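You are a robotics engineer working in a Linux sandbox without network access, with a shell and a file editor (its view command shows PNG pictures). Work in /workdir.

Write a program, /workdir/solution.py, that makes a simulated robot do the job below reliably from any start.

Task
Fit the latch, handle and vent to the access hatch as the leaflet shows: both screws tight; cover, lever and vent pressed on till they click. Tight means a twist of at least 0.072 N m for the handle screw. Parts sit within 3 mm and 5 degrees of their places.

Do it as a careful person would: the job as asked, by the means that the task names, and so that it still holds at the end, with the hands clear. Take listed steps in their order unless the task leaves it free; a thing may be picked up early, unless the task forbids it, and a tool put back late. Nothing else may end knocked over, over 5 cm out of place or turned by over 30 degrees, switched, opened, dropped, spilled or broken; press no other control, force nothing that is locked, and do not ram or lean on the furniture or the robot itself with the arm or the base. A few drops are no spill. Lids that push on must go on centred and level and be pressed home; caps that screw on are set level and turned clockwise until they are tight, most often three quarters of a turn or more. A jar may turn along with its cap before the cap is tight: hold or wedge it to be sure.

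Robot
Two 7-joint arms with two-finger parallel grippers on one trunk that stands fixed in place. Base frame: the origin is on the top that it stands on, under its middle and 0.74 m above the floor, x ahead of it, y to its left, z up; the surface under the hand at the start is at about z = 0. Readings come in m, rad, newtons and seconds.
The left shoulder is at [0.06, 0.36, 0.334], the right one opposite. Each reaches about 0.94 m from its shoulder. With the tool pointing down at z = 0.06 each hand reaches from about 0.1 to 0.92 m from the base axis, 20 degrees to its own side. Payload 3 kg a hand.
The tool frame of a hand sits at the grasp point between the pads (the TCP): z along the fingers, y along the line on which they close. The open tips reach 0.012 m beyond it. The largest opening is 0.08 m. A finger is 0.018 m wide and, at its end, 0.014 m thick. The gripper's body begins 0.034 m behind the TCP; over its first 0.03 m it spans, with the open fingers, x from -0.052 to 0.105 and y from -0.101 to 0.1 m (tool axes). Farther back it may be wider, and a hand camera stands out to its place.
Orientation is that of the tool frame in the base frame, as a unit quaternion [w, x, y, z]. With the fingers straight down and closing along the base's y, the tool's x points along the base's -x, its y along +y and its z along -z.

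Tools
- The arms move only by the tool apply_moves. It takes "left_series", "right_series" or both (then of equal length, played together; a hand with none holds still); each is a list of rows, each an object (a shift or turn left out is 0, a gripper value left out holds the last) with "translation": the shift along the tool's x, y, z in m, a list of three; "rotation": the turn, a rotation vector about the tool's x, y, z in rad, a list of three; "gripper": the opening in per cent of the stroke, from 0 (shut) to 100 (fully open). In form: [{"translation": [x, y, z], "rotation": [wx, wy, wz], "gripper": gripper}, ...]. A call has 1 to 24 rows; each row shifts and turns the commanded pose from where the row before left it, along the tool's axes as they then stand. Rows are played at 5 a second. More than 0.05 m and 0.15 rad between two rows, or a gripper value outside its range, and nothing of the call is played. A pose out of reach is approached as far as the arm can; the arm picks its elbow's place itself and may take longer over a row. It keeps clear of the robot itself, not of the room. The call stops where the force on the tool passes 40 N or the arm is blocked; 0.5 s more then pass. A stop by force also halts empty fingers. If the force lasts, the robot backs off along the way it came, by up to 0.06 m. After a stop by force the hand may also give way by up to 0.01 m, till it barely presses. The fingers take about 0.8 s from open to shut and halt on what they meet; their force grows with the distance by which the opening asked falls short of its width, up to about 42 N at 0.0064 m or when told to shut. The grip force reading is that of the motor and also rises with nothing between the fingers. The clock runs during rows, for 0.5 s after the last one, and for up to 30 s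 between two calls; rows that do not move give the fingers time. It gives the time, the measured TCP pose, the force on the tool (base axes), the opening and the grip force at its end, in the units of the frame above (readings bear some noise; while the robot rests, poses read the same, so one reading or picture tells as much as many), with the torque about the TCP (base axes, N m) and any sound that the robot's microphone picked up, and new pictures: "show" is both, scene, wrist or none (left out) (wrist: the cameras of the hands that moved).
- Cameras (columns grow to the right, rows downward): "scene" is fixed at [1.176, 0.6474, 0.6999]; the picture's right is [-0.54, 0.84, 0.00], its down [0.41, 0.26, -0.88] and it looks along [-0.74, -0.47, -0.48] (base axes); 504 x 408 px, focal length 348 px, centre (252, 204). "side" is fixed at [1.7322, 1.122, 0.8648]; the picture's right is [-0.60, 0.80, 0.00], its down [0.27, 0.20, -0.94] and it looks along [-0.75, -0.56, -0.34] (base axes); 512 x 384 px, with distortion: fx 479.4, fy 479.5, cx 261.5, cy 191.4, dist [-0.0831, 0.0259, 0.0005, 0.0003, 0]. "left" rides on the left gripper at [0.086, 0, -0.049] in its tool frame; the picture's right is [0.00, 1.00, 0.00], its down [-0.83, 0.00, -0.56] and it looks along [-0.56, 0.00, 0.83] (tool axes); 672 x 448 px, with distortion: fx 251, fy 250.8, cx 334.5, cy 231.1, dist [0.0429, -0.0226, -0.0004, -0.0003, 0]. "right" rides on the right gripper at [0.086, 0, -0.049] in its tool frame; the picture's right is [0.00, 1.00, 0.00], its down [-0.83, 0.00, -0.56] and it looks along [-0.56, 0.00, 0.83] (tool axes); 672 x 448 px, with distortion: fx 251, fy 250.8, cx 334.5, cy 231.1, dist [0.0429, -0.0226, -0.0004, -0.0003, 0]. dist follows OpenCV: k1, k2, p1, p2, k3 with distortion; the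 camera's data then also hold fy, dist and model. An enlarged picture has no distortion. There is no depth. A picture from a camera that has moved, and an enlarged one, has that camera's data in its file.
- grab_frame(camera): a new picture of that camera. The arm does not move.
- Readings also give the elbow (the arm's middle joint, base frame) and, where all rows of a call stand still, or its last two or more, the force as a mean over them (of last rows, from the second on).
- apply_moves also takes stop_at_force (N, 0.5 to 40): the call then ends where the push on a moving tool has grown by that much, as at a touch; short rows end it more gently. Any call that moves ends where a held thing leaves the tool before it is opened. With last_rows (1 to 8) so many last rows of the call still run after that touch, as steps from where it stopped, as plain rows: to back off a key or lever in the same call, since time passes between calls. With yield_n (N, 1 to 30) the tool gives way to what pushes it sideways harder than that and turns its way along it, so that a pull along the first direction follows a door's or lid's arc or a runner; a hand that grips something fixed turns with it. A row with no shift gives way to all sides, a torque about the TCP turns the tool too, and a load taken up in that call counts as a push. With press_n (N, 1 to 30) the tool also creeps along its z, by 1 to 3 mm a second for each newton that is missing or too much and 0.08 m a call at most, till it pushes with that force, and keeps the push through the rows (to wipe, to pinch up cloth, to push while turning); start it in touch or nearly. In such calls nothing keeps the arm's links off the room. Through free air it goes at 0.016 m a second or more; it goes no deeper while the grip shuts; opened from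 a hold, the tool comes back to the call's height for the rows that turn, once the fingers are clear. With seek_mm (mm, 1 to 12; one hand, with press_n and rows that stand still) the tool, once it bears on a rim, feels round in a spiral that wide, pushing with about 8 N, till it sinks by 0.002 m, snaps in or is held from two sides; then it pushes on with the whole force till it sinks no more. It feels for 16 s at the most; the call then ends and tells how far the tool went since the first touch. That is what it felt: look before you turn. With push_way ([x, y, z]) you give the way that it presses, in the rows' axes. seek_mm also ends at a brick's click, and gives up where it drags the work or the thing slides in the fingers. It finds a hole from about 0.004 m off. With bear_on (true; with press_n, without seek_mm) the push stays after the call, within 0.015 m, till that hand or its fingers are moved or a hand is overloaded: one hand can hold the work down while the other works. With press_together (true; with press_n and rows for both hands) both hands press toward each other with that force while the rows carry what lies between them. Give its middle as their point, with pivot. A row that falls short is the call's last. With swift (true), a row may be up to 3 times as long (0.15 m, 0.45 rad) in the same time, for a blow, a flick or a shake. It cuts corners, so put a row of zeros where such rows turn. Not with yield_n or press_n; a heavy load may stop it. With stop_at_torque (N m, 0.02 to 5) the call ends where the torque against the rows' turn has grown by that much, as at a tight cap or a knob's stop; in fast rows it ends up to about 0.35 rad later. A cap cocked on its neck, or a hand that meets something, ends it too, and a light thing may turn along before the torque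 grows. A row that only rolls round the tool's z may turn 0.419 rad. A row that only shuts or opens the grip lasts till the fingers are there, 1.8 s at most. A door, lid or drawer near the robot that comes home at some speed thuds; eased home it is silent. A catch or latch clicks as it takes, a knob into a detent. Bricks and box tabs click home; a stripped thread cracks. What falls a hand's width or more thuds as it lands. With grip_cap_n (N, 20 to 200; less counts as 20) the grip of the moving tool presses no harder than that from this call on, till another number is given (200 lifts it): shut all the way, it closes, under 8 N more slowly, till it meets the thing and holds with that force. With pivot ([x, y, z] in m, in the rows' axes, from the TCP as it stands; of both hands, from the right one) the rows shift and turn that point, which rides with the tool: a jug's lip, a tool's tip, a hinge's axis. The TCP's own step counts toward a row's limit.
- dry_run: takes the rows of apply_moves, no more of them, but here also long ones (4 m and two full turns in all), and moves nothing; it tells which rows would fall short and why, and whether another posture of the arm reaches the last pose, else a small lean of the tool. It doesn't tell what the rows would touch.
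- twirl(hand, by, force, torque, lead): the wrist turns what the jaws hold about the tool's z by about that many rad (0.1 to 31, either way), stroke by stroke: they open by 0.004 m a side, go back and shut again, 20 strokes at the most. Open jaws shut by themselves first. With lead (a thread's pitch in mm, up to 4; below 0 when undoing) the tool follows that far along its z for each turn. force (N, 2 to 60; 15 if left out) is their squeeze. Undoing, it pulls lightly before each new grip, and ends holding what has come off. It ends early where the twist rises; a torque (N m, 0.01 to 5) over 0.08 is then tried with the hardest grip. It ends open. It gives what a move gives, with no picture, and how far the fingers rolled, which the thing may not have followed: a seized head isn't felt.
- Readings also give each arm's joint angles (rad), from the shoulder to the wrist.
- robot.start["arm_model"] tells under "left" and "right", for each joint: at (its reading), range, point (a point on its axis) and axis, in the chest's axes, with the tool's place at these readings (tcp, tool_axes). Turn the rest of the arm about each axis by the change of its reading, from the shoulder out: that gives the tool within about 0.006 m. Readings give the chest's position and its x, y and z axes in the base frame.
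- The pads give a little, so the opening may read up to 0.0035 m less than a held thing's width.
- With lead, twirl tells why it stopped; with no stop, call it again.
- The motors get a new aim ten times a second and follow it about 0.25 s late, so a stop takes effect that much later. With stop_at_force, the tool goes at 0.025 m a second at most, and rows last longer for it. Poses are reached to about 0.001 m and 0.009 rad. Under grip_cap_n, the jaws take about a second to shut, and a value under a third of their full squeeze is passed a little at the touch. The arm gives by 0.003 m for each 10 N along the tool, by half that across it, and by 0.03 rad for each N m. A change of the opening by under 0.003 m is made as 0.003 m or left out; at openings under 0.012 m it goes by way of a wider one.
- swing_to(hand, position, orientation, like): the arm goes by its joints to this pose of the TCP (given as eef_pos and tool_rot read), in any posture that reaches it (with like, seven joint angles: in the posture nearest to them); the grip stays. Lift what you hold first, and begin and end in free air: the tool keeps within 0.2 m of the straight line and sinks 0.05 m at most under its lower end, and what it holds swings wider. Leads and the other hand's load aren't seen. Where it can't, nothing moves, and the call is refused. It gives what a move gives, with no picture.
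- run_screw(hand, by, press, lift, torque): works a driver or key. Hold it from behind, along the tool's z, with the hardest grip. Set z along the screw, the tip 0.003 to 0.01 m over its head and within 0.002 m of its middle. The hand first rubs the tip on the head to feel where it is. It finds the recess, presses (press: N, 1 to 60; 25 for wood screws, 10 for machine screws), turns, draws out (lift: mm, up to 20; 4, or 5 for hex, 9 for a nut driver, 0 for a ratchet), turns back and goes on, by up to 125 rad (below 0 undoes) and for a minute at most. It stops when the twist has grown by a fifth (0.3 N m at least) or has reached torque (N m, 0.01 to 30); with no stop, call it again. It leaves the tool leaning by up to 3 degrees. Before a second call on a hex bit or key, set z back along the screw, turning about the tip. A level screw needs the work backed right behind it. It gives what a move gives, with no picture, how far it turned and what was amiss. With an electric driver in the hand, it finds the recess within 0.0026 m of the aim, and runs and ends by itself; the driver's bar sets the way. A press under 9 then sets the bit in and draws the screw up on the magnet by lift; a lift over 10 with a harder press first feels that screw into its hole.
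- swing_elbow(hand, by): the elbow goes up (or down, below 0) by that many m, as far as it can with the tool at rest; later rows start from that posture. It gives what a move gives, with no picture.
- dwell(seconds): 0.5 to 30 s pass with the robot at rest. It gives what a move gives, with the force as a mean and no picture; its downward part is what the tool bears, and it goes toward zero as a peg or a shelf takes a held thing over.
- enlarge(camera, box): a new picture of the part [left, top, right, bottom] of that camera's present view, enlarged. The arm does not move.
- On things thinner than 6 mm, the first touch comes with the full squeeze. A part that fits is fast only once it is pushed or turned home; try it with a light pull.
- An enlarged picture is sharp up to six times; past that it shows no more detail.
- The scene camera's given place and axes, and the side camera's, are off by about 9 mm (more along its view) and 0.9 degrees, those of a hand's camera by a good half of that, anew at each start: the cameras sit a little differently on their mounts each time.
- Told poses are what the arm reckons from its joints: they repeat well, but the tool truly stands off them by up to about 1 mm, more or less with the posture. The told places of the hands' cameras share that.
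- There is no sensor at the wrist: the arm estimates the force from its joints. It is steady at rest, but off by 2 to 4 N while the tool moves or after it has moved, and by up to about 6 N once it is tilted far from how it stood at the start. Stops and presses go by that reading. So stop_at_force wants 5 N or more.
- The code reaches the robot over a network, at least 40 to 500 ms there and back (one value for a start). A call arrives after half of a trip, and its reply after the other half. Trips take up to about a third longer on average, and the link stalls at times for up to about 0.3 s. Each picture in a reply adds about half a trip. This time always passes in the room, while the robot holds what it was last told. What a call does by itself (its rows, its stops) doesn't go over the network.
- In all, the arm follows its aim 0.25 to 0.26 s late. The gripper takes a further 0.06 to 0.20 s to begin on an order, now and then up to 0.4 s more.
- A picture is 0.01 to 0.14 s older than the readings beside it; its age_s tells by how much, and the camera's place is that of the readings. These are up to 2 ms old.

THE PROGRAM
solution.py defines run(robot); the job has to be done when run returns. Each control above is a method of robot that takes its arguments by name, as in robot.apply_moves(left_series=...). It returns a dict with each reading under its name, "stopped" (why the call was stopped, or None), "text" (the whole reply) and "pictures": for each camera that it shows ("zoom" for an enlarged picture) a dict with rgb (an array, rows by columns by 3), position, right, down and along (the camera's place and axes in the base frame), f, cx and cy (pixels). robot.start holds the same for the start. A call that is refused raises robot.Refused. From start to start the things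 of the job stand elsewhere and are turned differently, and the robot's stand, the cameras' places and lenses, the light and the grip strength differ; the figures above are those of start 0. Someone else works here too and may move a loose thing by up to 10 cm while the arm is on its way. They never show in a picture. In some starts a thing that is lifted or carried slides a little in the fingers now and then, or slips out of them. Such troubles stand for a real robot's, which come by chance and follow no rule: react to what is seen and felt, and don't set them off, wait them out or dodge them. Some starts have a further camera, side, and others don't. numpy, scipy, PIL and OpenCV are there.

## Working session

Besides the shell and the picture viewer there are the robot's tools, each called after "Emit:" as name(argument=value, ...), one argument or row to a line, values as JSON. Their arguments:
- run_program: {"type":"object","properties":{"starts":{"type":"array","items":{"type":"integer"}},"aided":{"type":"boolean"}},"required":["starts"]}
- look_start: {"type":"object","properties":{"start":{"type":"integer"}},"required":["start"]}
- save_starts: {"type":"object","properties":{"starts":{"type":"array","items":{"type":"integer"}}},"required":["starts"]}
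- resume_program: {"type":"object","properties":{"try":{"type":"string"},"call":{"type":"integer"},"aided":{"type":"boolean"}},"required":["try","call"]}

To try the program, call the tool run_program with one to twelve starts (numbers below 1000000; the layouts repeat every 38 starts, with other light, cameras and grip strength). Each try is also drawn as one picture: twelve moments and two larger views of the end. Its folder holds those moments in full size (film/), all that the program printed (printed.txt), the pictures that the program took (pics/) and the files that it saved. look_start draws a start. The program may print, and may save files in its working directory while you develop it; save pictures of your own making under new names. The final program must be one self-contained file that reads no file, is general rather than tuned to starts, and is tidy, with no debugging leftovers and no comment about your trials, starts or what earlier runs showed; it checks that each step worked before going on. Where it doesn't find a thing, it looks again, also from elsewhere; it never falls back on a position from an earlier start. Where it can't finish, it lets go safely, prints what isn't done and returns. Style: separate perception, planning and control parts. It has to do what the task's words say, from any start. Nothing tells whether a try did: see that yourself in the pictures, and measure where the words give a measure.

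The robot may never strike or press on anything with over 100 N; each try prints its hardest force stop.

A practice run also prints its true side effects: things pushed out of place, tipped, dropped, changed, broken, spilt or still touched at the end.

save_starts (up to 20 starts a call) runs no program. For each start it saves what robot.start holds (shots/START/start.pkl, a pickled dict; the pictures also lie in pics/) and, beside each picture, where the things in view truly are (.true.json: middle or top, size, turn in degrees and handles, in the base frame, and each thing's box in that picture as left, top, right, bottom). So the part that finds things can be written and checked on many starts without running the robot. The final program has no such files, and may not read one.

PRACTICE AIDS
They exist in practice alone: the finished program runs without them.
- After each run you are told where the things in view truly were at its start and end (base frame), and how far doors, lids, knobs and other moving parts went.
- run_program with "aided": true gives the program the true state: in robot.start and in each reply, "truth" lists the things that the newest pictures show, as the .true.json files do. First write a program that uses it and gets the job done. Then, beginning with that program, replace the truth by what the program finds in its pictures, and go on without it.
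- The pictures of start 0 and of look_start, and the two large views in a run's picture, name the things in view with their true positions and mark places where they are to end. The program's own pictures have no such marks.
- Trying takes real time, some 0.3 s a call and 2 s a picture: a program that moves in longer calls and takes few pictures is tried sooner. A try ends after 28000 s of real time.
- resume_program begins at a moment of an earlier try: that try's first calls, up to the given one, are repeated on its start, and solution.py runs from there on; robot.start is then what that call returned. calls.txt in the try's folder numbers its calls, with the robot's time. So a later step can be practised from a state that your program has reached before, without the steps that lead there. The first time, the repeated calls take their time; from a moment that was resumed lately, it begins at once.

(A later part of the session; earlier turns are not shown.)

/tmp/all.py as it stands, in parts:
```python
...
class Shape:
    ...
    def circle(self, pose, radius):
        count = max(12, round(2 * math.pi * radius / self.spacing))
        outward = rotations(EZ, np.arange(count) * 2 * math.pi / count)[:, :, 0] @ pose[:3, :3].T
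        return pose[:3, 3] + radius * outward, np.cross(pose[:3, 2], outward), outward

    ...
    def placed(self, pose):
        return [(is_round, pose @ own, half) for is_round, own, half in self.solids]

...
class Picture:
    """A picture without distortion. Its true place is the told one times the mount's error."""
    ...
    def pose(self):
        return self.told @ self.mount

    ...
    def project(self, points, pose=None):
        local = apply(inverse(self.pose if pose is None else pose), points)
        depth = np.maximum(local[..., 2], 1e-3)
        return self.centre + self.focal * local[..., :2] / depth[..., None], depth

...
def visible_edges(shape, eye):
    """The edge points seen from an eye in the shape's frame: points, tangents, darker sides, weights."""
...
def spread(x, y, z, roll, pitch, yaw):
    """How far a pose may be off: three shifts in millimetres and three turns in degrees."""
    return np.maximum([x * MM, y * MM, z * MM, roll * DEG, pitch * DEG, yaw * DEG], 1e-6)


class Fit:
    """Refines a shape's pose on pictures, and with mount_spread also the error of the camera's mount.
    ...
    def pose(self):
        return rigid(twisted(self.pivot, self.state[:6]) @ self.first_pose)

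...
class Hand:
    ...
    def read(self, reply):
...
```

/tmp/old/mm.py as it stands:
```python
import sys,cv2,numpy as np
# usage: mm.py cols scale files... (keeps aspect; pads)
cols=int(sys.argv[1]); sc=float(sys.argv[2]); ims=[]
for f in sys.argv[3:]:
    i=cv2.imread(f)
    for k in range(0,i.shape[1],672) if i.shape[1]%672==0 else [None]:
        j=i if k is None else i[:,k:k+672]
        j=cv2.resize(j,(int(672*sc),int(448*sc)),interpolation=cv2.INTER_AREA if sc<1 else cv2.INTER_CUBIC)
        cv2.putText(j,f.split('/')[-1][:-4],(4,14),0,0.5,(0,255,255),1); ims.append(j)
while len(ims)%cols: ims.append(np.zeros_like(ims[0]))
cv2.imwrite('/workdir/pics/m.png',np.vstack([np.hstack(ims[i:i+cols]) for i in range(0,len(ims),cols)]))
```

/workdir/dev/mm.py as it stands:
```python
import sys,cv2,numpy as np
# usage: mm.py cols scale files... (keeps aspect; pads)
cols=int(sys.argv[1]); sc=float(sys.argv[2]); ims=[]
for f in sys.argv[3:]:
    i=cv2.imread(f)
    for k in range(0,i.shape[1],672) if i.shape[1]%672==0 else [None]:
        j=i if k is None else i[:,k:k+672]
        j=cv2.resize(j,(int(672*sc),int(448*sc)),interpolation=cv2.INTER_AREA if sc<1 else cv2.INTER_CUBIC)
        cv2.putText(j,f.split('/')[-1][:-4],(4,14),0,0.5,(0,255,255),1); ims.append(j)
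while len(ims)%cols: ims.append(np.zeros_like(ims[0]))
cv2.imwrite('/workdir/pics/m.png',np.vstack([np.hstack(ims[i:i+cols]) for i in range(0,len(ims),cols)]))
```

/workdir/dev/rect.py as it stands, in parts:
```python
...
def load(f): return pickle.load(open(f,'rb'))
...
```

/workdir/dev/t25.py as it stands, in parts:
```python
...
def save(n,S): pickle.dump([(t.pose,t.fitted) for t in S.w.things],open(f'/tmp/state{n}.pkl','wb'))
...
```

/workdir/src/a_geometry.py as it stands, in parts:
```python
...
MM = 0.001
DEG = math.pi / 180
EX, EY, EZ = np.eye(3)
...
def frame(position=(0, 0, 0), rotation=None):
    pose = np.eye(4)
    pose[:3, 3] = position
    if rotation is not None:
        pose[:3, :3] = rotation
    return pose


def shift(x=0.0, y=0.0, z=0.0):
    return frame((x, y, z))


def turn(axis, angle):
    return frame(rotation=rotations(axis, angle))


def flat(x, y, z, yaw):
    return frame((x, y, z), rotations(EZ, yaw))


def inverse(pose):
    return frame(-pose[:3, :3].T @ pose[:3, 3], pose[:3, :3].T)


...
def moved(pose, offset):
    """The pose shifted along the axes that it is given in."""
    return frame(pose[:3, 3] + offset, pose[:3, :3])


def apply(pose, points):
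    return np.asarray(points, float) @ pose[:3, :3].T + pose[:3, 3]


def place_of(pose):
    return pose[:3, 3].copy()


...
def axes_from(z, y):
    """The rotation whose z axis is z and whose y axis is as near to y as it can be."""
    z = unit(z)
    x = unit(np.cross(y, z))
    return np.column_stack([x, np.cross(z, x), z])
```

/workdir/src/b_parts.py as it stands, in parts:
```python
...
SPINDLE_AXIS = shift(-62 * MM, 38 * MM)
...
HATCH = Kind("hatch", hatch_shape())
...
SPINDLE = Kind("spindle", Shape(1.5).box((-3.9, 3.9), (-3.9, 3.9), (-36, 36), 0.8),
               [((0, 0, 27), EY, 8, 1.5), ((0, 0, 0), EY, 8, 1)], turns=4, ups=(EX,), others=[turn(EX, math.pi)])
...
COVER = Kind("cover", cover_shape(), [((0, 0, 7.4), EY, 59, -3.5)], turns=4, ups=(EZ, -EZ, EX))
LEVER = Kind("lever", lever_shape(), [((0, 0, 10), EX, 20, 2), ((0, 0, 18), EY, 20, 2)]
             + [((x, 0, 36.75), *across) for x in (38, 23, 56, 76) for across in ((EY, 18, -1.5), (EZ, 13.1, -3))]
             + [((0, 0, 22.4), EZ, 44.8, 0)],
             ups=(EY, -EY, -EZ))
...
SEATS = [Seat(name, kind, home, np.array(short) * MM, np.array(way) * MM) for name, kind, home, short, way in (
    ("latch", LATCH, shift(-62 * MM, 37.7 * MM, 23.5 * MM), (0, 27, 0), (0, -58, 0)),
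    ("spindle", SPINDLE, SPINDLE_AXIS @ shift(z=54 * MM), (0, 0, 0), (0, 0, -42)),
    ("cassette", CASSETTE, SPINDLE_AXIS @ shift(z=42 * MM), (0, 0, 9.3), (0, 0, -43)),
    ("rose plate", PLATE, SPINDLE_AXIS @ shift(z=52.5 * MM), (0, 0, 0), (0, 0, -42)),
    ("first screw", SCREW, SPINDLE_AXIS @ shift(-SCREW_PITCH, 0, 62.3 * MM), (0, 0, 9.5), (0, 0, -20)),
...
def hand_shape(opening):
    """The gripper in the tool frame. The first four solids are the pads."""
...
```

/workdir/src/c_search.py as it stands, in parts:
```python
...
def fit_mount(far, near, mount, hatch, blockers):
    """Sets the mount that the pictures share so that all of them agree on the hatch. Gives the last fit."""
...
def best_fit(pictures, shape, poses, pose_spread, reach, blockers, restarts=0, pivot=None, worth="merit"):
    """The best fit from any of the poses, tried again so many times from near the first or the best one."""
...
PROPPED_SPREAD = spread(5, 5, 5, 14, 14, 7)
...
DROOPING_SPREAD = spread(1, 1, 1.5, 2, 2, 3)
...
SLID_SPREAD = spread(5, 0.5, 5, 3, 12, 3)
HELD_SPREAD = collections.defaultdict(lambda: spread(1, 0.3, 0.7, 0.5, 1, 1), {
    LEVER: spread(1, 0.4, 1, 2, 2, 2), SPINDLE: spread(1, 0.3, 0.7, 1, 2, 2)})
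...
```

```bash
cd /workdir && cat src/g_control.py; cat stub.py; sed -n 1,80p rig.py
```

```text
# ======================================================================================
# Control: one arm with its gripper and camera
# ======================================================================================

class Hand:
    FULL_OPENING = 0.08
    TOLD_MOUNT = frame((0.086, 0, -0.049), axes_from((-0.5623, 0, 0.8269), (-0.8269, 0, -0.5623)))

    def __init__(self, robot, side, world):
        self.robot, self.side, self.world = robot, side, world
        self.arm = Arm(robot.start, side)
        self.load = None
        self.read(robot.start)
        self.aim = self.pose
        self.mount, self.camera_shifts = np.eye(4), []
        self.lens = self.picture_of(robot.start["pictures"][side])

    def read(self, reply):
        w, x, y, z = reply[f"{self.side}_tool_rot"]
        self.pose = frame(reply[f"{self.side}_eef_pos"], Rotation.from_quat([x, y, z, w]).as_matrix())
        self.joints = np.array(reply[f"{self.side}_joint angles"])
        self.opening = reply[f"{self.side}_finger_gap"]
        self.force = np.array(reply[f"{self.side}_wrist_force"])
        self.world.sounds += reply.get("heard") or ""
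        centres = self.arm.spheres(self.arm.links(self.joints[None]))[0]
        # Near the other arm's foot, the robot would swing its elbow away by itself.
        radii = self.arm.radii + np.where(self.arm.sphere_links <= 1, 0.055, 0.02)
        self.world.arms[self.side] = ([(True, frame(c), np.full(3, r)) for c, r in zip(centres, radii)]
                                      + [(False, self.pose @ shift(0.025, 0, -0.08), np.array([0.11, 0.13, 0.12]))])
        return reply

    def space(self, opening=None, without=()):
        return Space(self.world, self.arm, self.opening if opening is None else opening, self.load, without)

    def go(self, pose, *onward, posture=None, without=()):
        """Swings through free air to the pose, in a posture from which it can glide through the onward ones."""
        ranked = self.space(without=without).ranked_postures(self.joints, pose, *onward)
        goals = [posture] if posture is not None else [joints for joints, _ in itertools.islice(ranked, 3)]
        for _ in range(3):
            route = next(filter(None, (self.space().route(self.joints, goal) for goal in goals)), None)
            if route is None or all(map(self.swing, route[:-1])) and self.swing(route[-1], pose):
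                break
        if not self.is_at(pose):
            raise Unreachable("there is no free way for the arm")

    def is_at(self, pose):
        return max(difference(self.aim, pose)) < 1e-4

    def go_to_any(self, options):
        """Goes to the start of the first of the options (cost, poses, posture) that it can get to."""
        for _, poses, posture in options:
            with contextlib.suppress(Unreachable):
                self.go(poses[0], posture=posture)
                return poses
        raise Unreachable("the arm can't reach the place")

    def swing(self, joints, pose=None):
        """Goes by the joints and tells whether the arm kept to them.

        A swing that is refused is made in halves, or along a straight line once it is short.
        """
        pose = self.arm.forward(joints) if pose is None else pose
        x, y, z, w = Rotation.from_matrix(pose[:3, :3]).as_quat()
        try:
            self.settle(pose, self.read(self.robot.swing_to(hand=self.side, position=pose[:3, 3].tolist(),
                                                            orientation=[w, x, y, z], like=joints.tolist())))
        except self.robot.Refused:
            if np.abs(joints - self.joints).max() > 0.45:
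                return self.swing((self.joints + joints) / 2) and self.swing(joints, pose)
            self.glide(self.arm.forward((self.joints + joints) / 2), pose)
        if not self.is_at(pose):
            raise Unreachable("the arm did not get to where it was sent")
        return np.abs(joints - self.joints).max() < 0.4

    def settle(self, wanted, reply):
        """Keeps track of the pose that the motors aim at, and of whether the load is still there."""
        distance, angle = difference(self.pose, wanted)
        give = 8 * MM + 0.4 * MM * np.linalg.norm(self.force)
        self.aim = self.pose if reply["stopped"] or distance > give or angle > 0.1 else wanted
        is_slack = self.opening < 1 * MM or reply[f"{self.side}_grasp_force"] < 2
        if self.load is not None and (is_slack or "left the" in (reply["stopped"] or "")):
            name, self.load = self.load[0].name, None
            raise Trouble(f"the {name} slipped out of the fingers")

    def play(self, rows, **options):
        return self.read(self.robot.apply_moves(**{f"{self.side}_series": rows}, **options))

    def glide(self, *poses, step=15 * MM, **options):
        """Moves along straight lines through the poses, by at most a step per row. Tells how far short it ended."""
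        path = [self.aim]
        for pose in poses:
            distance, angle = difference(path[-1], pose)
            count = max(1, math.ceil(max(distance / step, angle / min(8 * step, 0.14))))
            path += [blend(path[-1], pose, (i + 1) / count) for i in range(count)]
        for first in range(0, len(path) - 1, 24):
            part = path[first:first + 25]
            steps = [inverse(a) @ b for a, b in zip(part, part[1:])]
            reply = self.play([{"translation": s[:3, 3].tolist(), "rotation": vector_of(s[:3, :3]).tolist()}
                               for s in steps], **options)
            self.settle(part[-1], reply)
            if self.aim is not part[-1]:
                break
        return difference(self.pose, poses[-1])[0]

    def feel_along(self, *poses, force=8, step=4 * MM):
        """Glides till it meets something. A stop that does not come again at the same place was no touch."""
        poses, before = list(poses), np.inf
        while True:
            short = self.glide(poses[0], step=step, stop_at_force=force)
            if short < 1.5 * MM and len(poses) > 1:
                poses, before = poses[1:], np.inf
            elif short < 1.5 * MM or before - short < 2 * MM:
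                return difference(self.pose, poses[-1])[0]
            else:
                before = short
                self.glide(blend(self.pose, poses[0], -3 * MM / short))

    def get_clear(self):
        """Lifts the hand into free air."""
        lifted = self.space().lifted(self.aim)
        if lifted is not None and difference(lifted, self.aim)[0] > 1 * MM:
            self.glide(lifted, step=8 * MM)

    def set_opening(self, opening):
        if abs(opening - self.opening) > 1.5 * MM:
            self.play([{"gripper": float(np.clip(100 * opening / self.FULL_OPENING, 0, 100))}])

    def open_wide(self, *places):
        """Takes the empty fingers out of the camera's view, if there is room for that here and at the places."""
        is_free = self.load is None and self.space(self.FULL_OPENING).gaps([self.pose, *places]).min() > Space.FREE
        if is_free:
            self.set_opening(self.FULL_OPENING)
        return is_free

    def grip(self, force):
        """Shuts the fingers. A stop by force halts them, so they are then told again."""
        for _ in range(3):
            if not self.play([{"gripper": 0}], grip_cap_n=force)["stopped"]:
                return
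            self.aim = self.pose

    def zoom(self, points, margin=0.0, is_of_load=False):
        """An enlarged picture of the part of the view that holds the points."""
        pixels, depth = self.lens.project(np.array(points), self.pose @ self.TOLD_MOUNT @ self.mount)
        low, high = np.clip([pixels.min(0), pixels.max(0)], 0, self.lens.size)
        half = (high - low) / 2 + margin * self.lens.focal / depth.min()
        half = self.lens.size / 2 * np.clip((2 * half / self.lens.size).max(), 1 / 6, 1)
        middle = np.clip((low + high) / 2, half, self.lens.size - half)
        reply = self.robot.enlarge(camera=self.side, box=[*(middle - half).tolist(), *(middle + half).tolist()])
        picture = self.picture_of(reply["pictures"]["zoom"])
        self.pose = picture.told @ inverse(self.TOLD_MOUNT)
        picture.in_the_way = hand_shape(self.opening).placed(self.pose)[:9]
        if self.load is not None and not is_of_load:
            picture.in_the_way += self.load[0].shape.placed(self.pose @ self.load[1])
        return picture

    def wide_picture(self):
        return self.picture_of(self.robot.grab_frame(camera=self.side)["pictures"][self.side])

    def picture_of(self, data):
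        """The camera's told places stand off the tool's readings by a steady shift, which is taken out."""
        self.camera_shifts.append(data["position"] - place_of(self.pose @ self.TOLD_MOUNT))
        return Picture({**data, "position": data["position"] - np.median(self.camera_shifts, 0)}, self.mount)
import sys
sys.path.insert(0,'/workdir/dev')
exec(open('/workdir/dev/exp.py').read())sed: can't read rig.py: No such file or directory
```

```bash
cd /workdir && cat > dev/off.py <<'E'
import sys,glob,json,cv2,numpy as np
exec(''.join(open(f).read() for f in sorted(glob.glob('/workdir/src/*.py'))))
np.set_printoptions(precision=1,suppress=True,linewidth=170)
def loadpic(run,n,mount):
    f='/workdir/runs/%s/pics/%03d_zoom'%(run,n); c=json.load(open(f+'.json'))
    c['rgb']=cv2.imread(f+'.png')[...,::-1]; c['position']=np.array(c['position'])
    return Picture(c,mount)
def show(p,rel=np.eye(4)):
    q=inverse(rel)@p; e=Rotation.from_matrix(q[:3,:3]).as_euler('ZYX',degrees=True)
    return 'pos %s ypr %s'%(q[:3,3]*1e3,e)
def draw(pic,shape,pose,col=(0,255,0),im=None):
    im=pic.rgb[...,::-1].copy() if im is None else im
    pts=visible_edges(shape,apply(inverse(pose),place_of(pic.pose)))[0]
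    for u in pic.project(apply(pose,pts))[0]:
        if abs(u).max()<3000: cv2.circle(im,tuple(np.round(u).astype(int)),1,col,-1)
    return im
def sheet(ims,cols,sc=0.8):
    ims=[cv2.resize(i,None,fx=sc,fy=sc,interpolation=cv2.INTER_AREA) for i in ims]
    while len(ims)%cols: ims.append(0*ims[0])
    cv2.imwrite('/workdir/pics/m.png',np.vstack([np.hstack(ims[i:i+cols]) for i in range(0,len(ims),cols)]))
E
cat > dev/t100.py <<'E'
exec(open('/workdir/dev/off.py').read())
R='048_start421'; mount=np.eye(4)
hatch=flat(0.536,0.183,0,(21+180)*DEG)
pics=[loadpic(R,n,mount) for n in (631,633,643,748,750,752,763,765,618,620,744,754,746)]
cover=hatch@SEATS[6].home
fit=fit_mount(pics[:8],pics[8:],mount,hatch,COVER.shape.placed(cover))
print(fit.score,show(fit.pose),show(mount)); hatch=fit.pose
np.save('/tmp/h421.npy',np.array([hatch,mount]))
cover=hatch@SEATS[6].home; home=hatch@SEATS[7].home
block=HATCH.shape.placed(hatch)+COVER.shape.placed(cover)
ims=[]
for ns in ((612,616),(618,620),(622,624),(635,641),(678,680),(612,616,618,620,622,624,635,641,678,680)):
    P=[loadpic(R,n,mount) for n in ns]
    d=hatch@SPINDLE_AXIS@flat(0,0,71*MM,-90*DEG)@turn(EY,6*DEG)
    f=best_fit(P,LEVER.shape,[d],DROOPING_SPREAD,3*MM,block,4,d)
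    g=best_fit(P,LEVER.shape,[d,home,home@shift(z=5*MM),home@shift(z=12*MM)],0.6*PROPPED_SPREAD,5*MM,block,12)
    print(ns,'droop %.2f %.2f'%(f.score,f.merit),show(f.pose,home),'| free %.2f'%g.score,show(g.pose,home))
    if len(ns)==2: ims+=[draw(p,LEVER.shape,g.pose) for p in P]
sheet(ims,3)
E
python dev/t100.py
```

```text
0.8559512792974693 pos [537.3 178.9  -0. ] ypr [-158.6   -0.    -0. ] pos [-6.1 -1.  -2.2] ypr [-0.   0.  -0.1]
(612, 616) droop 0.55 0.55 pos [0.6 3.9 2. ] ypr [0.9 9.1 0.7] | free 0.68 pos [2.1 4.3 4.9] ypr [ 1.4 12.1  1.7]
(618, 620) droop 0.46 0.46 pos [-2.1  1.2  0.6] ypr [ 1.1  9.8 -1.5] | free 0.62 pos [-11.8   1.3  -0.7] ypr [ 1.  18.6 -1.6]
(622, 624) droop 0.49 0.49 pos [1.7 1.6 2.3] ypr [ 0.6  9.8 -4.8] | free 0.60 pos [2.6 4.7 4.8] ypr [ 1.4 11.8  1.8]
(635, 641) droop 0.33 0.33 pos [1.4 1.7 4.2] ypr [-1.6  6.8 -4.1] | free 0.62 pos [2.6 4.4 4.9] ypr [ 1.3 11.7  1.9]
(678, 680) droop 0.32 0.32 pos [1.8 1.9 2.8] ypr [-1.1  7.9 -2. ] | free 0.67 pos [2.3 3.6 5.4] ypr [ 1.5 11.9  1.2]
(612, 616, 618, 620, 622, 624, 635, 641, 678, 680) droop 0.40 0.40 pos [1.7 3.3 3.3] ypr [0.6 9.2 0. ] | free 0.61 pos [2.5 4.4 5.3] ypr [ 1.4 11.8  1.9]
```

View /workdir/pics/m.png

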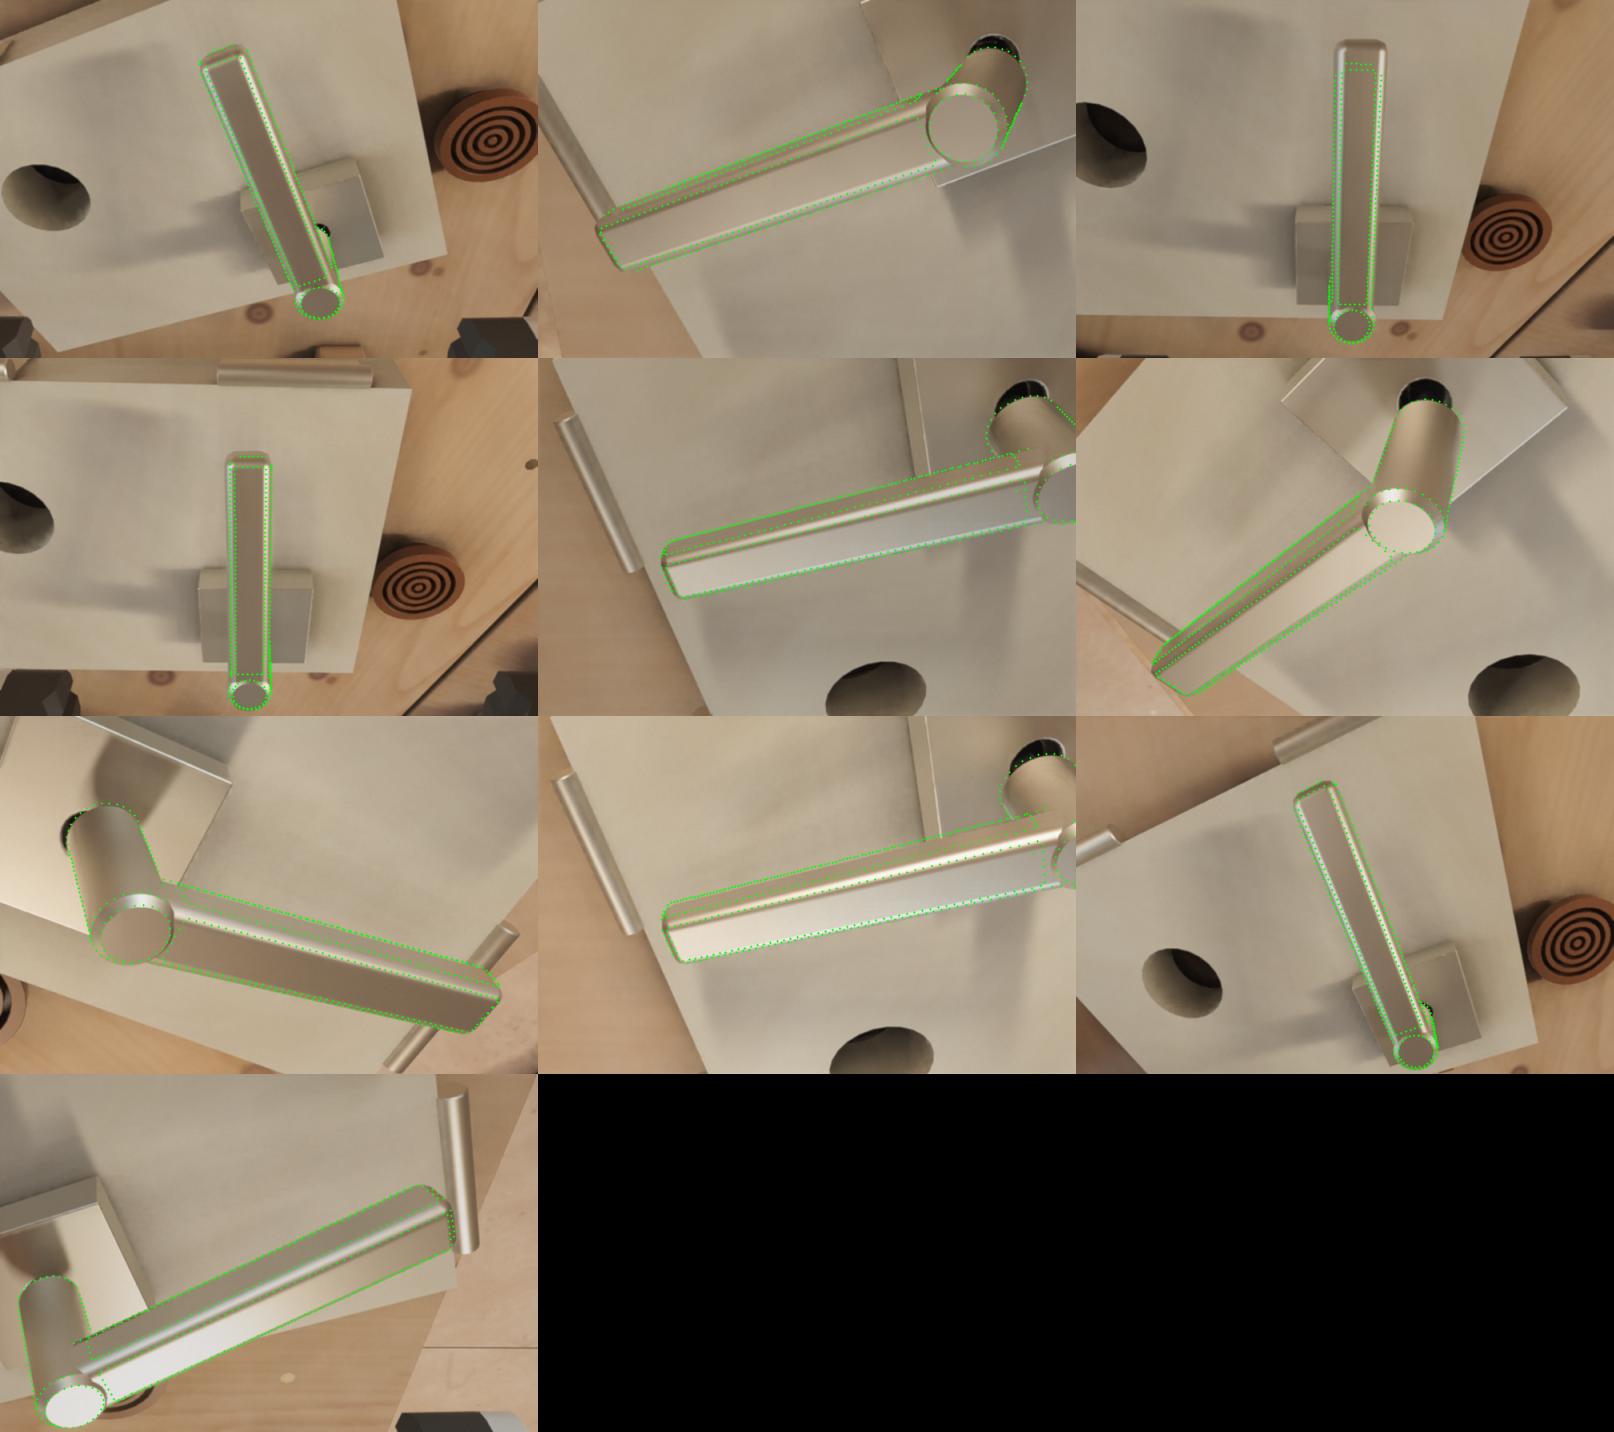

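```bash
cd /workdir && cat > dev/t101.py <<'E'
exec(open('/workdir/dev/off.py').read())
R='048_start421'; hatch,mount=np.load('/tmp/h421.npy')
cover=hatch@SEATS[6].home
for ns in ((612,618,620,631,633,643),(676,678,682),(688,690,693),(700,707,715),(719,722,729),(744,748,750,752),(757,759,763,765)):
    P=[loadpic(R,n,mount) for n in ns]
    f=best_fit(P,HATCH.shape,[hatch],spread(4,4,0,0,0,2),6*MM,COVER.shape.placed(cover),6)
    c=best_fit(P,COVER.shape,[f.pose@SEATS[6].home],spread(2,2,1,0,0,2),3*MM,[],6)
    print(ns,'%.2f'%f.score,show(f.pose),'cover %.2f'%c.score,show(c.pose,f.pose@SEATS[6].home))
home=hatch@SEATS[7].home
ims=[]
for n in (682,688,690,693,700,707,715,719,722,729):
    p=loadpic(R,n,mount); tool=p.told@inverse(Hand.TOLD_MOUNT)
    print(n,'tool in home frame',show(tool,home))
    if n==682: continue
    p.in_the_way=hand_shape(0.018).placed(tool)[:9]
    res=[]
    for pitch in range(-20,21,5):
        for dz in (0,-8,8):
          for dx in (0,-6,6):
            st=frame(place_of(tool))@frame((0,0,0),home[:3,:3])@shift(dx*MM,0,dz*MM)@turn(EY,pitch*DEG)@shift(z=-18*MM)
            f=Fit([p],LEVER.shape,st,spread(3,0.5,3,2,4,2),4*MM,[],tool)
            res.append(f)
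    res.sort(key=lambda f:-f.score)
    for f in res[:3]: print('    %.2f'%f.score,show(inverse(f.pose)@tool),'| lever in home',show(f.pose,home))
    ims.append(draw(p,LEVER.shape,res[0].pose))
sheet(ims,3)
E
python dev/t101.py
```

```text
(612, 618, 620, 631, 633, 643) 0.87 pos [537.3 178.9  -0. ] ypr [-158.6   -0.    -0. ] cover 0.52 pos [ 0.   0.2 -0.6] ypr [ 0.5 -0.  -0. ]
(676, 678, 682) 0.87 pos [537.3 178.8  -0. ] ypr [-158.6   -0.    -0. ] cover 0.44 pos [ 0.1  1.  -1.3] ypr [ 0.5 -0.  -0. ]
(688, 690, 693) 0.84 pos [537.5 178.8  -0. ] ypr [-158.6   -0.    -0. ] cover 0.25 pos [-0.2  0.4 -0.5] ypr [ 0.5 -0.  -0. ]
(700, 707, 715) 0.80 pos [537.3 178.8  -0. ] ypr [-158.6   -0.    -0. ] cover 0.30 pos [-0.5  0.   0.8] ypr [ 0.5 -0.  -0. ]
(719, 722, 729) 0.81 pos [537.4 178.8  -0. ] ypr [-158.6   -0.    -0. ] cover 0.23 pos [-0.3  0.1  0. ] ypr [ 0.3  0.  -0. ]
(744, 748, 750, 752) 0.87 pos [537.4 179.1  -0. ] ypr [-158.6   -0.    -0. ] cover 0.53 pos [ 0.4  0.4 -0.9] ypr [ 0.5  0.  -0. ]
(757, 759, 763, 765) 0.86 pos [537.2 179.    0. ] ypr [-158.6   -0.    -0. ] cover 0.49 pos [ 0.2  0.5 -0.6] ypr [ 0.1 -0.  -0. ]
682 tool in home frame pos [ 6.7  3.8 84.4] ypr [   1.1    4.6 -178.8]
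688 tool in home frame pos [-1.2  4.5 63.7] ypr [   1.8   -7.6 -179.9]
    0.83 pos [-3.4 -0.4 10.3] ypr [   3.2   11.9 -176.8] | lever in home pos [ 5.5  4.4 55.1] ypr [ -1.  -19.6  -2.2]
    0.82 pos [-9.1 -0.5 12.4] ypr [   3.2   11.9 -176.8] | lever in home pos [11.5  4.3 55.1] ypr [ -1.  -19.6  -2.2]
    0.80 pos [ 2.4 -0.3  8. ] ypr [   2.8   12.3 -177.3] | lever in home pos [-0.7  4.5 55.3] ypr [ -0.6 -20.   -1.7]
690 tool in home frame pos [ 1.  -0.3 65.9] ypr [   0.9   -9.1 -177.9]
    0.68 pos [-0.8 -0.1 17.8] ypr [   1.3   -8.4 -179.9] | lever in home pos [ 2.   0.4 48.1] ypr [-0.1 -0.6  2.1]
    0.68 pos [-0.2 -0.  18.2] ypr [   1.3   -8.1 -180. ] | lever in home pos [ 1.5  0.4 47.7] ypr [-0.1 -0.9  2.1]
    0.67 pos [ 2.9 -0.2 19.5] ypr [  1.4  -8.7 179.8] | lever in home pos [-1.8  0.7 46.4] ypr [-0.1 -0.3  2.3]
693 tool in home frame pos [ 1.9 -0.3 45.7] ypr [   1.    -9.  -177.8]
    0.68 pos [ 0.8 -0.1 18.2] ypr [   1.3   -9.7 -179.9] | lever in home pos [ 0.9  0.4 27.5] ypr [-0.   0.7  2. ]
    0.68 pos [ 1.5 -0.2 18.6] ypr [  1.4  -9.5 180. ] | lever in home pos [ 0.3  0.6 27.1] ypr [-0.1  0.5  2.1]
    0.67 pos [ 2.1 -0.1 18.9] ypr [  1.4  -9.3 179.9] | lever in home pos [-0.2  0.6 26.9] ypr [-0.1  0.3  2.2]
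700 tool in home frame pos [ 2.9  0.2 46.3] ypr [   1.    -9.3 -178.3]
    0.78 pos [ 0.3  0.5 12.8] ypr [   2.3    6.3 -175.8] | lever in home pos [ 6.1 -0.8 33.9] ypr [ -1.1 -15.7  -1.9]
    0.77 pos [-2.1 -0.2 12.7] ypr [   2.1    6.2 -178. ] | lever in home pos [ 8.3  0.4 34.7] ypr [ -1.1 -15.5   0.2]
    0.74 pos [-8.3 -0.1 12.5] ypr [   2.9    5.9 -176.1] | lever in home pos [14.1 -0.4 36.5] ypr [ -1.7 -15.3  -1.5]
707 tool in home frame pos [ 2.5 -0.1 45.8] ypr [   1.7   -8.4 -179.5]
    0.83 pos [-3.3 -0.4 10.4] ypr [   3.2   11.2 -176.7] | lever in home pos [ 9.  -0.2 37.2] ypr [ -1.1 -19.6  -1.8]
    0.83 pos [ 2.4 -0.3  8.3] ypr [   3.2   11.2 -176.8] | lever in home pos [ 3.  -0.1 37.2] ypr [ -1.1 -19.6  -1.7]
    0.73 pos [-4.3 -0.2 15.2] ypr [   2.     7.7 -178. ] | lever in home pos [10.8 -0.3 32.4] ypr [ -0.2 -16.1  -1. ]
715 tool in home frame pos [ 5.6  0.5 45.4] ypr [   1.7   -9.2 -179.6]
    0.83 pos [-3.3 -0.4 10.3] ypr [   3.1   10.6 -176.9] | lever in home pos [12.1  0.4 36.8] ypr [ -1.1 -19.9  -1.7]
    0.82 pos [ 2.4 -0.3  8.3] ypr [   3.1   10.3 -177. ] | lever in home pos [ 6.1  0.5 36.7] ypr [ -1.1 -19.7  -1.6]
    0.75 pos [-5.7 -0.1 13.7] ypr [   2.1    6.8 -177.6] | lever in home pos [14.8  0.1 33.7] ypr [ -0.2 -16.   -1.4]
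719 tool in home frame pos [ 5.3 -1.  66.1] ypr [  1.7  -9.2 178.9]
    0.70 pos [ 6.7 -0.6 17. ] ypr [   1.9    7.6 -179.1] | lever in home pos [ 3.9 -0.8 47.9] ypr [ -0.  -16.9  -1.5]
    0.66 pos [ 1.  -0.1 18.3] ypr [  1.4 -10.2 179.8] | lever in home pos [ 4.1 -1.2 47.8] ypr [ 0.1  0.9 -0.9]
    0.66 pos [ 2.3 -0.1 19.1] ypr [  1.4  -9.7 179.6] | lever in home pos [ 2.9 -1.1 47. ] ypr [ 0.1  0.5 -0.7]
722 tool in home frame pos [ 6.3 -1.9 46.3] ypr [  1.8  -8.8 178.3]
    0.71 pos [ 0.5 -0.8  9.1] ypr [  1.2  -8.2 178.7] | lever in home pos [ 5.9 -1.2 37.2] ypr [ 0.5 -0.7 -0.4]
    0.70 pos [-7.4 -0.7  9.3] ypr [  1.1  -8.  178.7] | lever in home pos [13.8 -1.3 37.1] ypr [ 0.6 -0.9 -0.4]
    0.67 pos [ 1.4 -0.1 18.6] ypr [  1.4 -10.1 179.6] | lever in home pos [ 4.5 -2.3 27.7] ypr [ 0.1  1.2 -1.3]
729 tool in home frame pos [ 6.3 -1.4 46.9] ypr [  1.8  -8.9 177.8]
    0.72 pos [ 5.8 -0.4 14.5] ypr [   2.4    6.4 -178.3] | lever in home pos [ 4.5 -1.9 31.4] ypr [ -0.2 -15.4  -3.3]
    0.70 pos [-6.5 -0.7  9.7] ypr [  1.2  -8.  178.7] | lever in home pos [12.9 -0.9 37.4] ypr [ 0.5 -0.9 -0.8]
    0.67 pos [ 1.  -0.  18.2] ypr [  1.5 -10.7 179.6] | lever in home pos [ 4.7 -2.  28.8] ypr [ 0.   1.8 -1.9]
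```

View /workdir/pics/m.png

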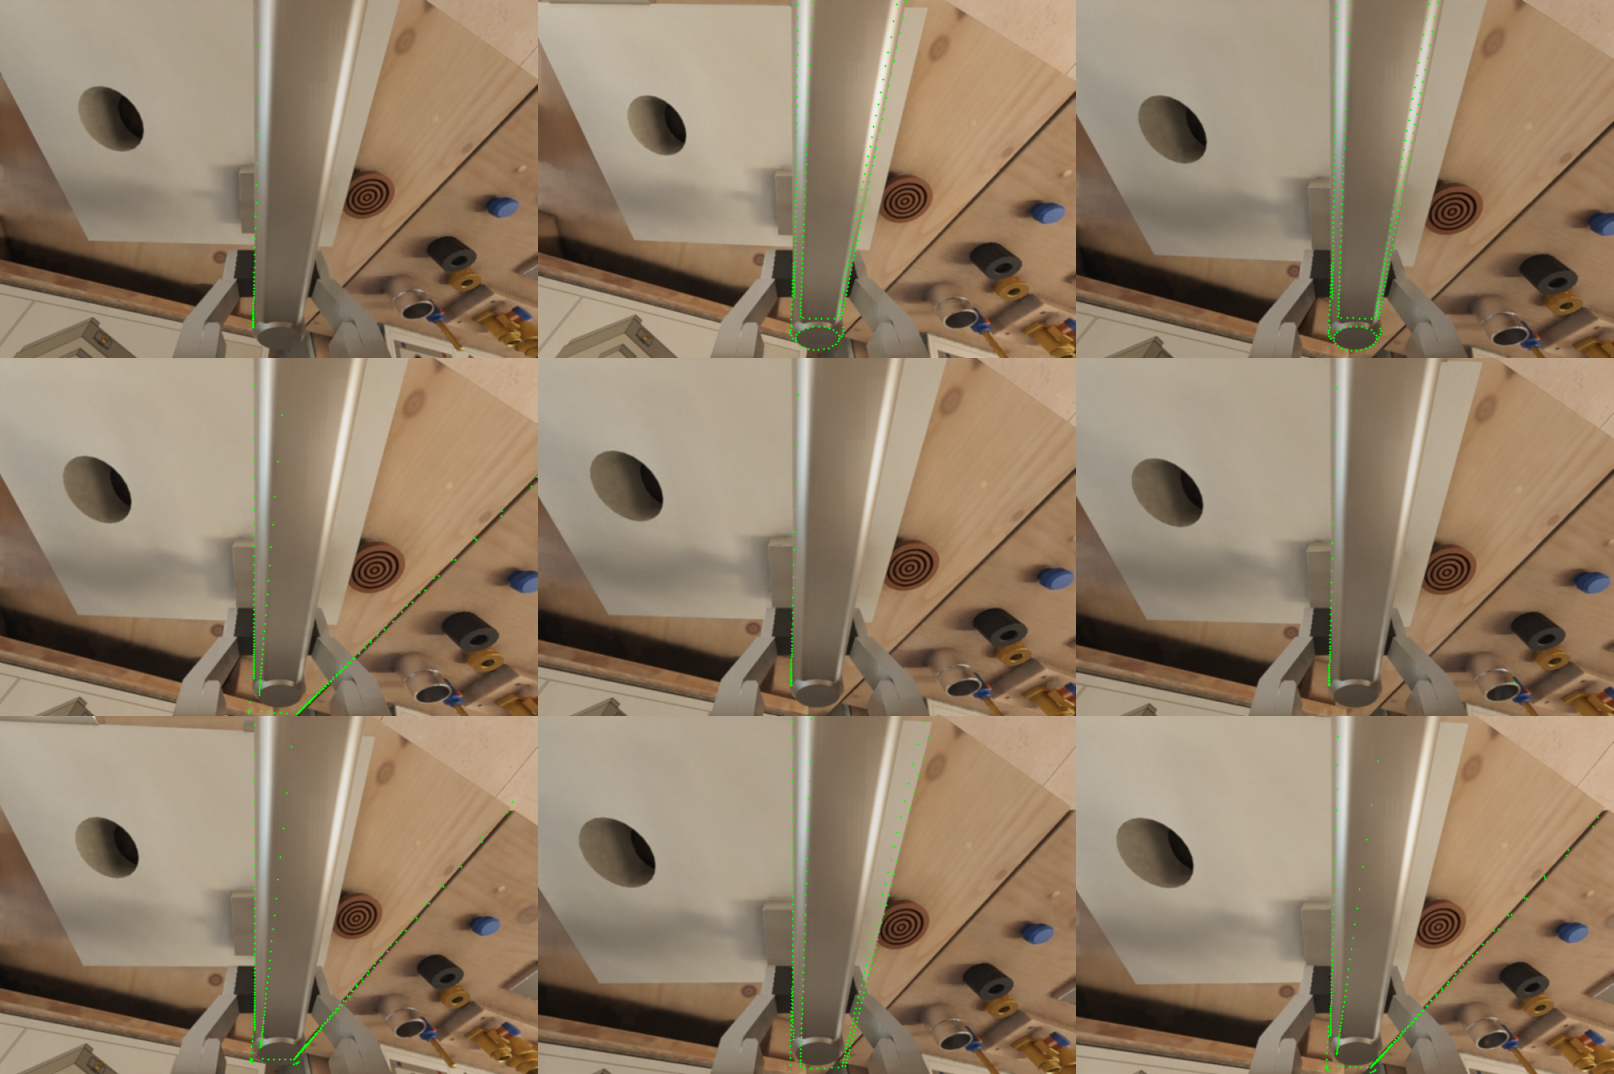

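```bash
cd /workdir && cat > dev/t102.py <<'E'
exec(open('/workdir/dev/off.py').read())
R='048_start421'; hatch,mount=np.load('/tmp/h421.npy')
cover=hatch@SEATS[6].home; home=hatch@SEATS[7].home
block=HATCH.shape.placed(hatch)+COVER.shape.placed(cover)
P=[loadpic(R,n,mount) for n in (744,746,754,748,757,761)]
res=[]
for pitch in (15,20,25,30):
  for x in (10,15,20):
    res.append(best_fit(P,LEVER.shape,[home@shift(x*MM,0,3*MM)@turn(EY,pitch*DEG)],PROPPED_SPREAD,6*MM,block,2))
res.sort(key=lambda f:-f.score)
for f in res[:3]: print('%.2f %.2f'%(f.score,f.merit),show(f.pose,home))
lev=res[0].pose; np.save('/tmp/l421.npy',lev)
sp=hatch@SEATS[1].home
s=best_fit(P,SPINDLE.shape,[sp@turn(EZ,a*DEG) for a in (0,20,40,60,80)],spread(2,2,2,3,3,10),3*MM,block+LEVER.shape.placed(lev),12)
print('spindle %.2f'%s.score,show(s.pose,home),'top',apply(inverse(home)@s.pose,np.array([0,0,.036]))*1e3)
sheet([draw(p,SPINDLE.shape,s.pose,(0,0,255),draw(p,LEVER.shape,lev)) for p in P],3)
E
python dev/t102.py; P=runs/048_start421/pics; ls $P/*_zoom.png | awk -F/ '{split($NF,a,"_"); if (a[1]+0>=540 && a[1]+0<=612) print a[1]}' | sort -n | tr '\n' ' '
```

```text
0.59 0.59 pos [11.3  0.6  1.4] ypr [-1.1 23.4 -0. ]
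0.59 0.59 pos [11.3  0.6  1.4] ypr [-1.1 23.4 -0. ]
0.59 0.59 pos [11.3  0.6  1.4] ypr [-1.1 23.4 -0. ]
spindle 0.81 pos [ -0.3  -1.3 -16.4] ypr [94.8  0.8  0.2] top [-0.3 -0.8 19.6]
552 554 556 558 561 567 572 579 581 584 589 592 593 596 597 604 606 608 610 612 
```

View /workdir/pics/m.png

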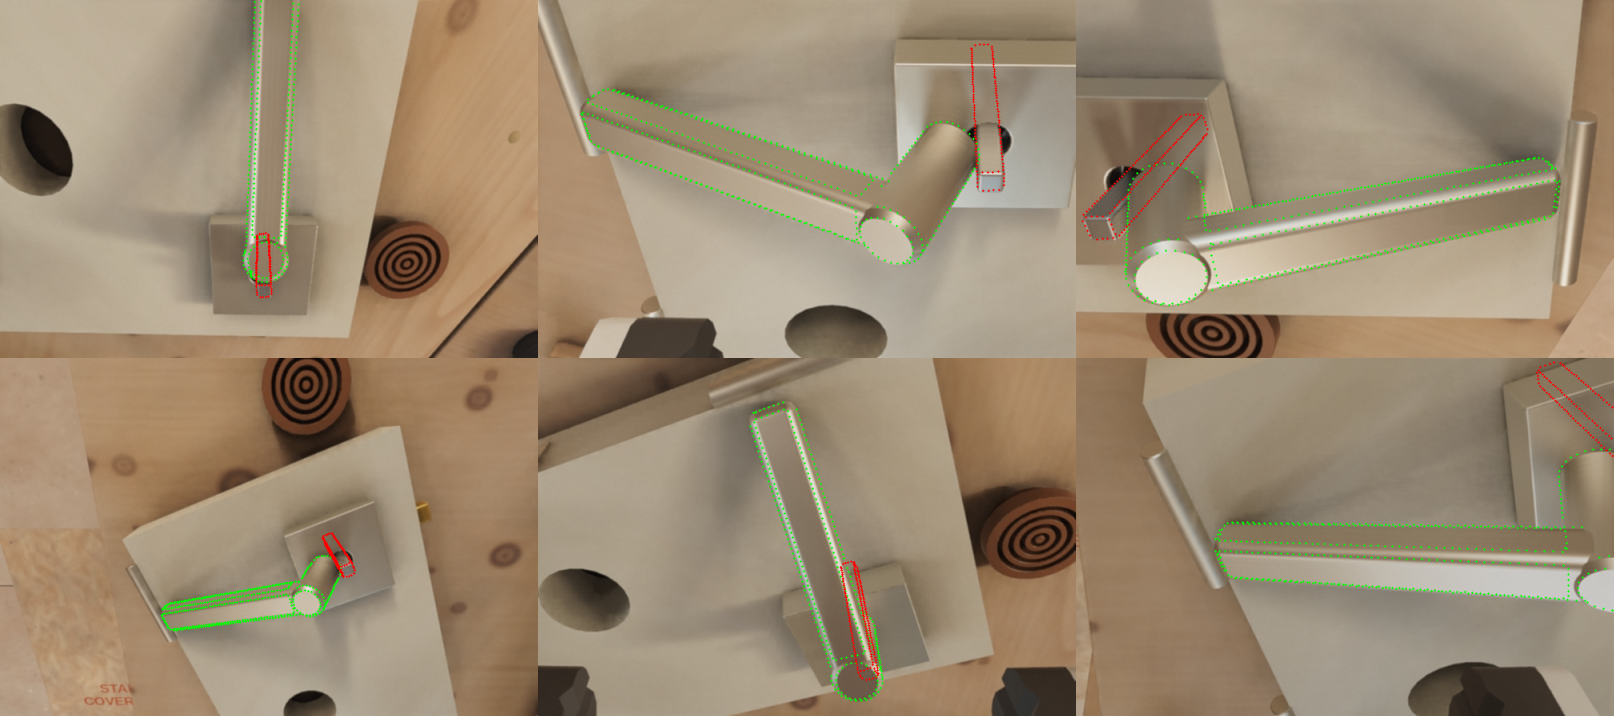

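```bash
cd /workdir && cat > dev/t103.py <<'E'
exec(open('/workdir/dev/off.py').read())
R='048_start421'; hatch,mount=np.load('/tmp/h421.npy')
home=hatch@SEATS[7].home
held=inverse(frame((0,0,.018),axes_from((0,0,-1),(1,0,0)))@turn(EY,0)) 
p=loadpic(R,690,mount); tool=p.told@inverse(Hand.TOLD_MOUNT)
held=inverse(tool)@home@shift(1*MM,0.4*MM,48*MM)
print(show(inverse(held)))
h=hatch
for n in (688,690,693,700,707,715,719,722,729):
    p=loadpic(R,n,mount); tool=p.told@inverse(Hand.TOLD_MOUNT); p.in_the_way=hand_shape(0.018).placed(tool)[:9]
    B=HATCH.shape.placed(hatch)
    fit=best_fit([p],LEVER.shape,[tool@held],HELD_SPREAD[LEVER],2.5*MM,B,4,tool); s='fit %.2f n%.0f'%(fit.score,fit.count)
    sunk=best_fit([p],LEVER.shape,[moved(fit.pose,-EZ*d*MM) for d in range(3,20,3)],HELD_SPREAD[LEVER]*(1,1,2,1,2,1),2.5*MM,B,2,tool)
    s+=' sunk %.2f n%.0f'%(sunk.score,sunk.count)
    fit=sunk if sunk.score>fit.score+0.035 else fit
    if fit.score<0.7:
        slid=best_fit([p],LEVER.shape,[tool@held],SLID_SPREAD,6*MM,B,24,tool); s+=' slid %.2f n%.0f sh %.2f/%.2f'%(slid.score,slid.count,slid.share,fit.share)
        fit=slid if slid.score>fit.score+0.1 else fit
    held=inverse(tool)@fit.pose
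    print(n,s,show(inverse(held)))
    if n>688:
        q=loadpic(R,n+1,mount); q.in_the_way=p.in_the_way+LEVER.shape.placed(fit.pose)
        c=best_fit([q],COVER.shape,[h@SEATS[6].home],spread(1.5,1.5,0,0,0,.3),3*MM,HATCH.shape.placed(h),6,frame(place_of(home)))
        if c.count>20: h=c.pose@inverse(SEATS[6].home)
        print('      cover %.2f n%.0f'%(c.score,c.count),show(h@SEATS[7].home,home))
E
python dev/t103.py; P=runs/048_start421/pics; python dev/mm.py 5 0.48 $P/{552,554,556,558,561,567,572,579,581,584,589,592,593,596,597,604,606,608,610,612}_zoom.png
```

```text
pos [-0.  -0.7 17.9] ypr [   0.9   -9.1 -177.9]
688 fit 0.69 n117 sunk 0.63 n134 slid 0.67 n123 sh 0.76/0.78 pos [-0.8 -0.6 18. ] ypr [  0.9  -7.8 179.8]
690 fit 0.69 n119 sunk 0.62 n133 slid 0.69 n120 sh 0.78/0.78 pos [-0.6 -0.6 18.1] ypr [  0.9  -7.8 179.6]
      cover 0.71 n54 pos [-0.3 -0.3 -0. ] ypr [ 0.4 -0.  -0. ]
693 fit 0.70 n118 sunk 0.61 n132 slid 0.68 n124 sh 0.76/0.78 pos [-0.8 -0.6 17.9] ypr [  0.9  -8.  179.7]
      cover 0.78 n48 pos [-0.4 -0.3 -0. ] ypr [ 0.6 -0.  -0. ]
700 fit 0.70 n119 sunk 0.60 n134 pos [-0.9 -0.6 17.9] ypr [  0.9  -8.2 179.8]
      cover 0.78 n47 pos [-0.4 -0.2 -0. ] ypr [ 0.6 -0.  -0. ]
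707 fit 0.70 n118 sunk 0.60 n135 pos [-1.1 -0.5 17.7] ypr [  0.9  -8.4 179.8]
      cover 0.78 n49 pos [-0.2 -0.2 -0. ] ypr [ 0.6 -0.  -0. ]
715 fit 0.70 n119 sunk 0.60 n137 slid 0.67 n125 sh 0.76/0.78 pos [-1.1 -0.5 17.6] ypr [  0.9  -8.7 179.9]
      cover 0.78 n45 pos [-0.5  0.1 -0. ] ypr [ 0.5 -0.  -0. ]
719 fit 0.68 n118 sunk 0.62 n137 slid 0.67 n125 sh 0.76/0.77 pos [-1.2 -0.5 17.7] ypr [  0.9  -8.6 179.8]
      cover 0.70 n62 pos [-0.1 -0.2 -0. ] ypr [ 0.5 -0.  -0. ]
722 fit 0.70 n119 sunk 0.61 n136 slid 0.67 n124 sh 0.75/0.78 pos [-1.1 -0.5 17.8] ypr [  0.9  -8.6 179.8]
      cover 0.76 n52 pos [-0.2 -0.2 -0. ] ypr [ 0.6 -0.  -0. ]
729 fit 0.69 n120 sunk 0.60 n137 slid 0.67 n126 sh 0.76/0.77 pos [-1.1 -0.4 17.6] ypr [  1.   -9.  179.7]
      cover 0.76 n52 pos [-0.5 -0.3 -0. ] ypr [ 0.5 -0.  -0. ]
```

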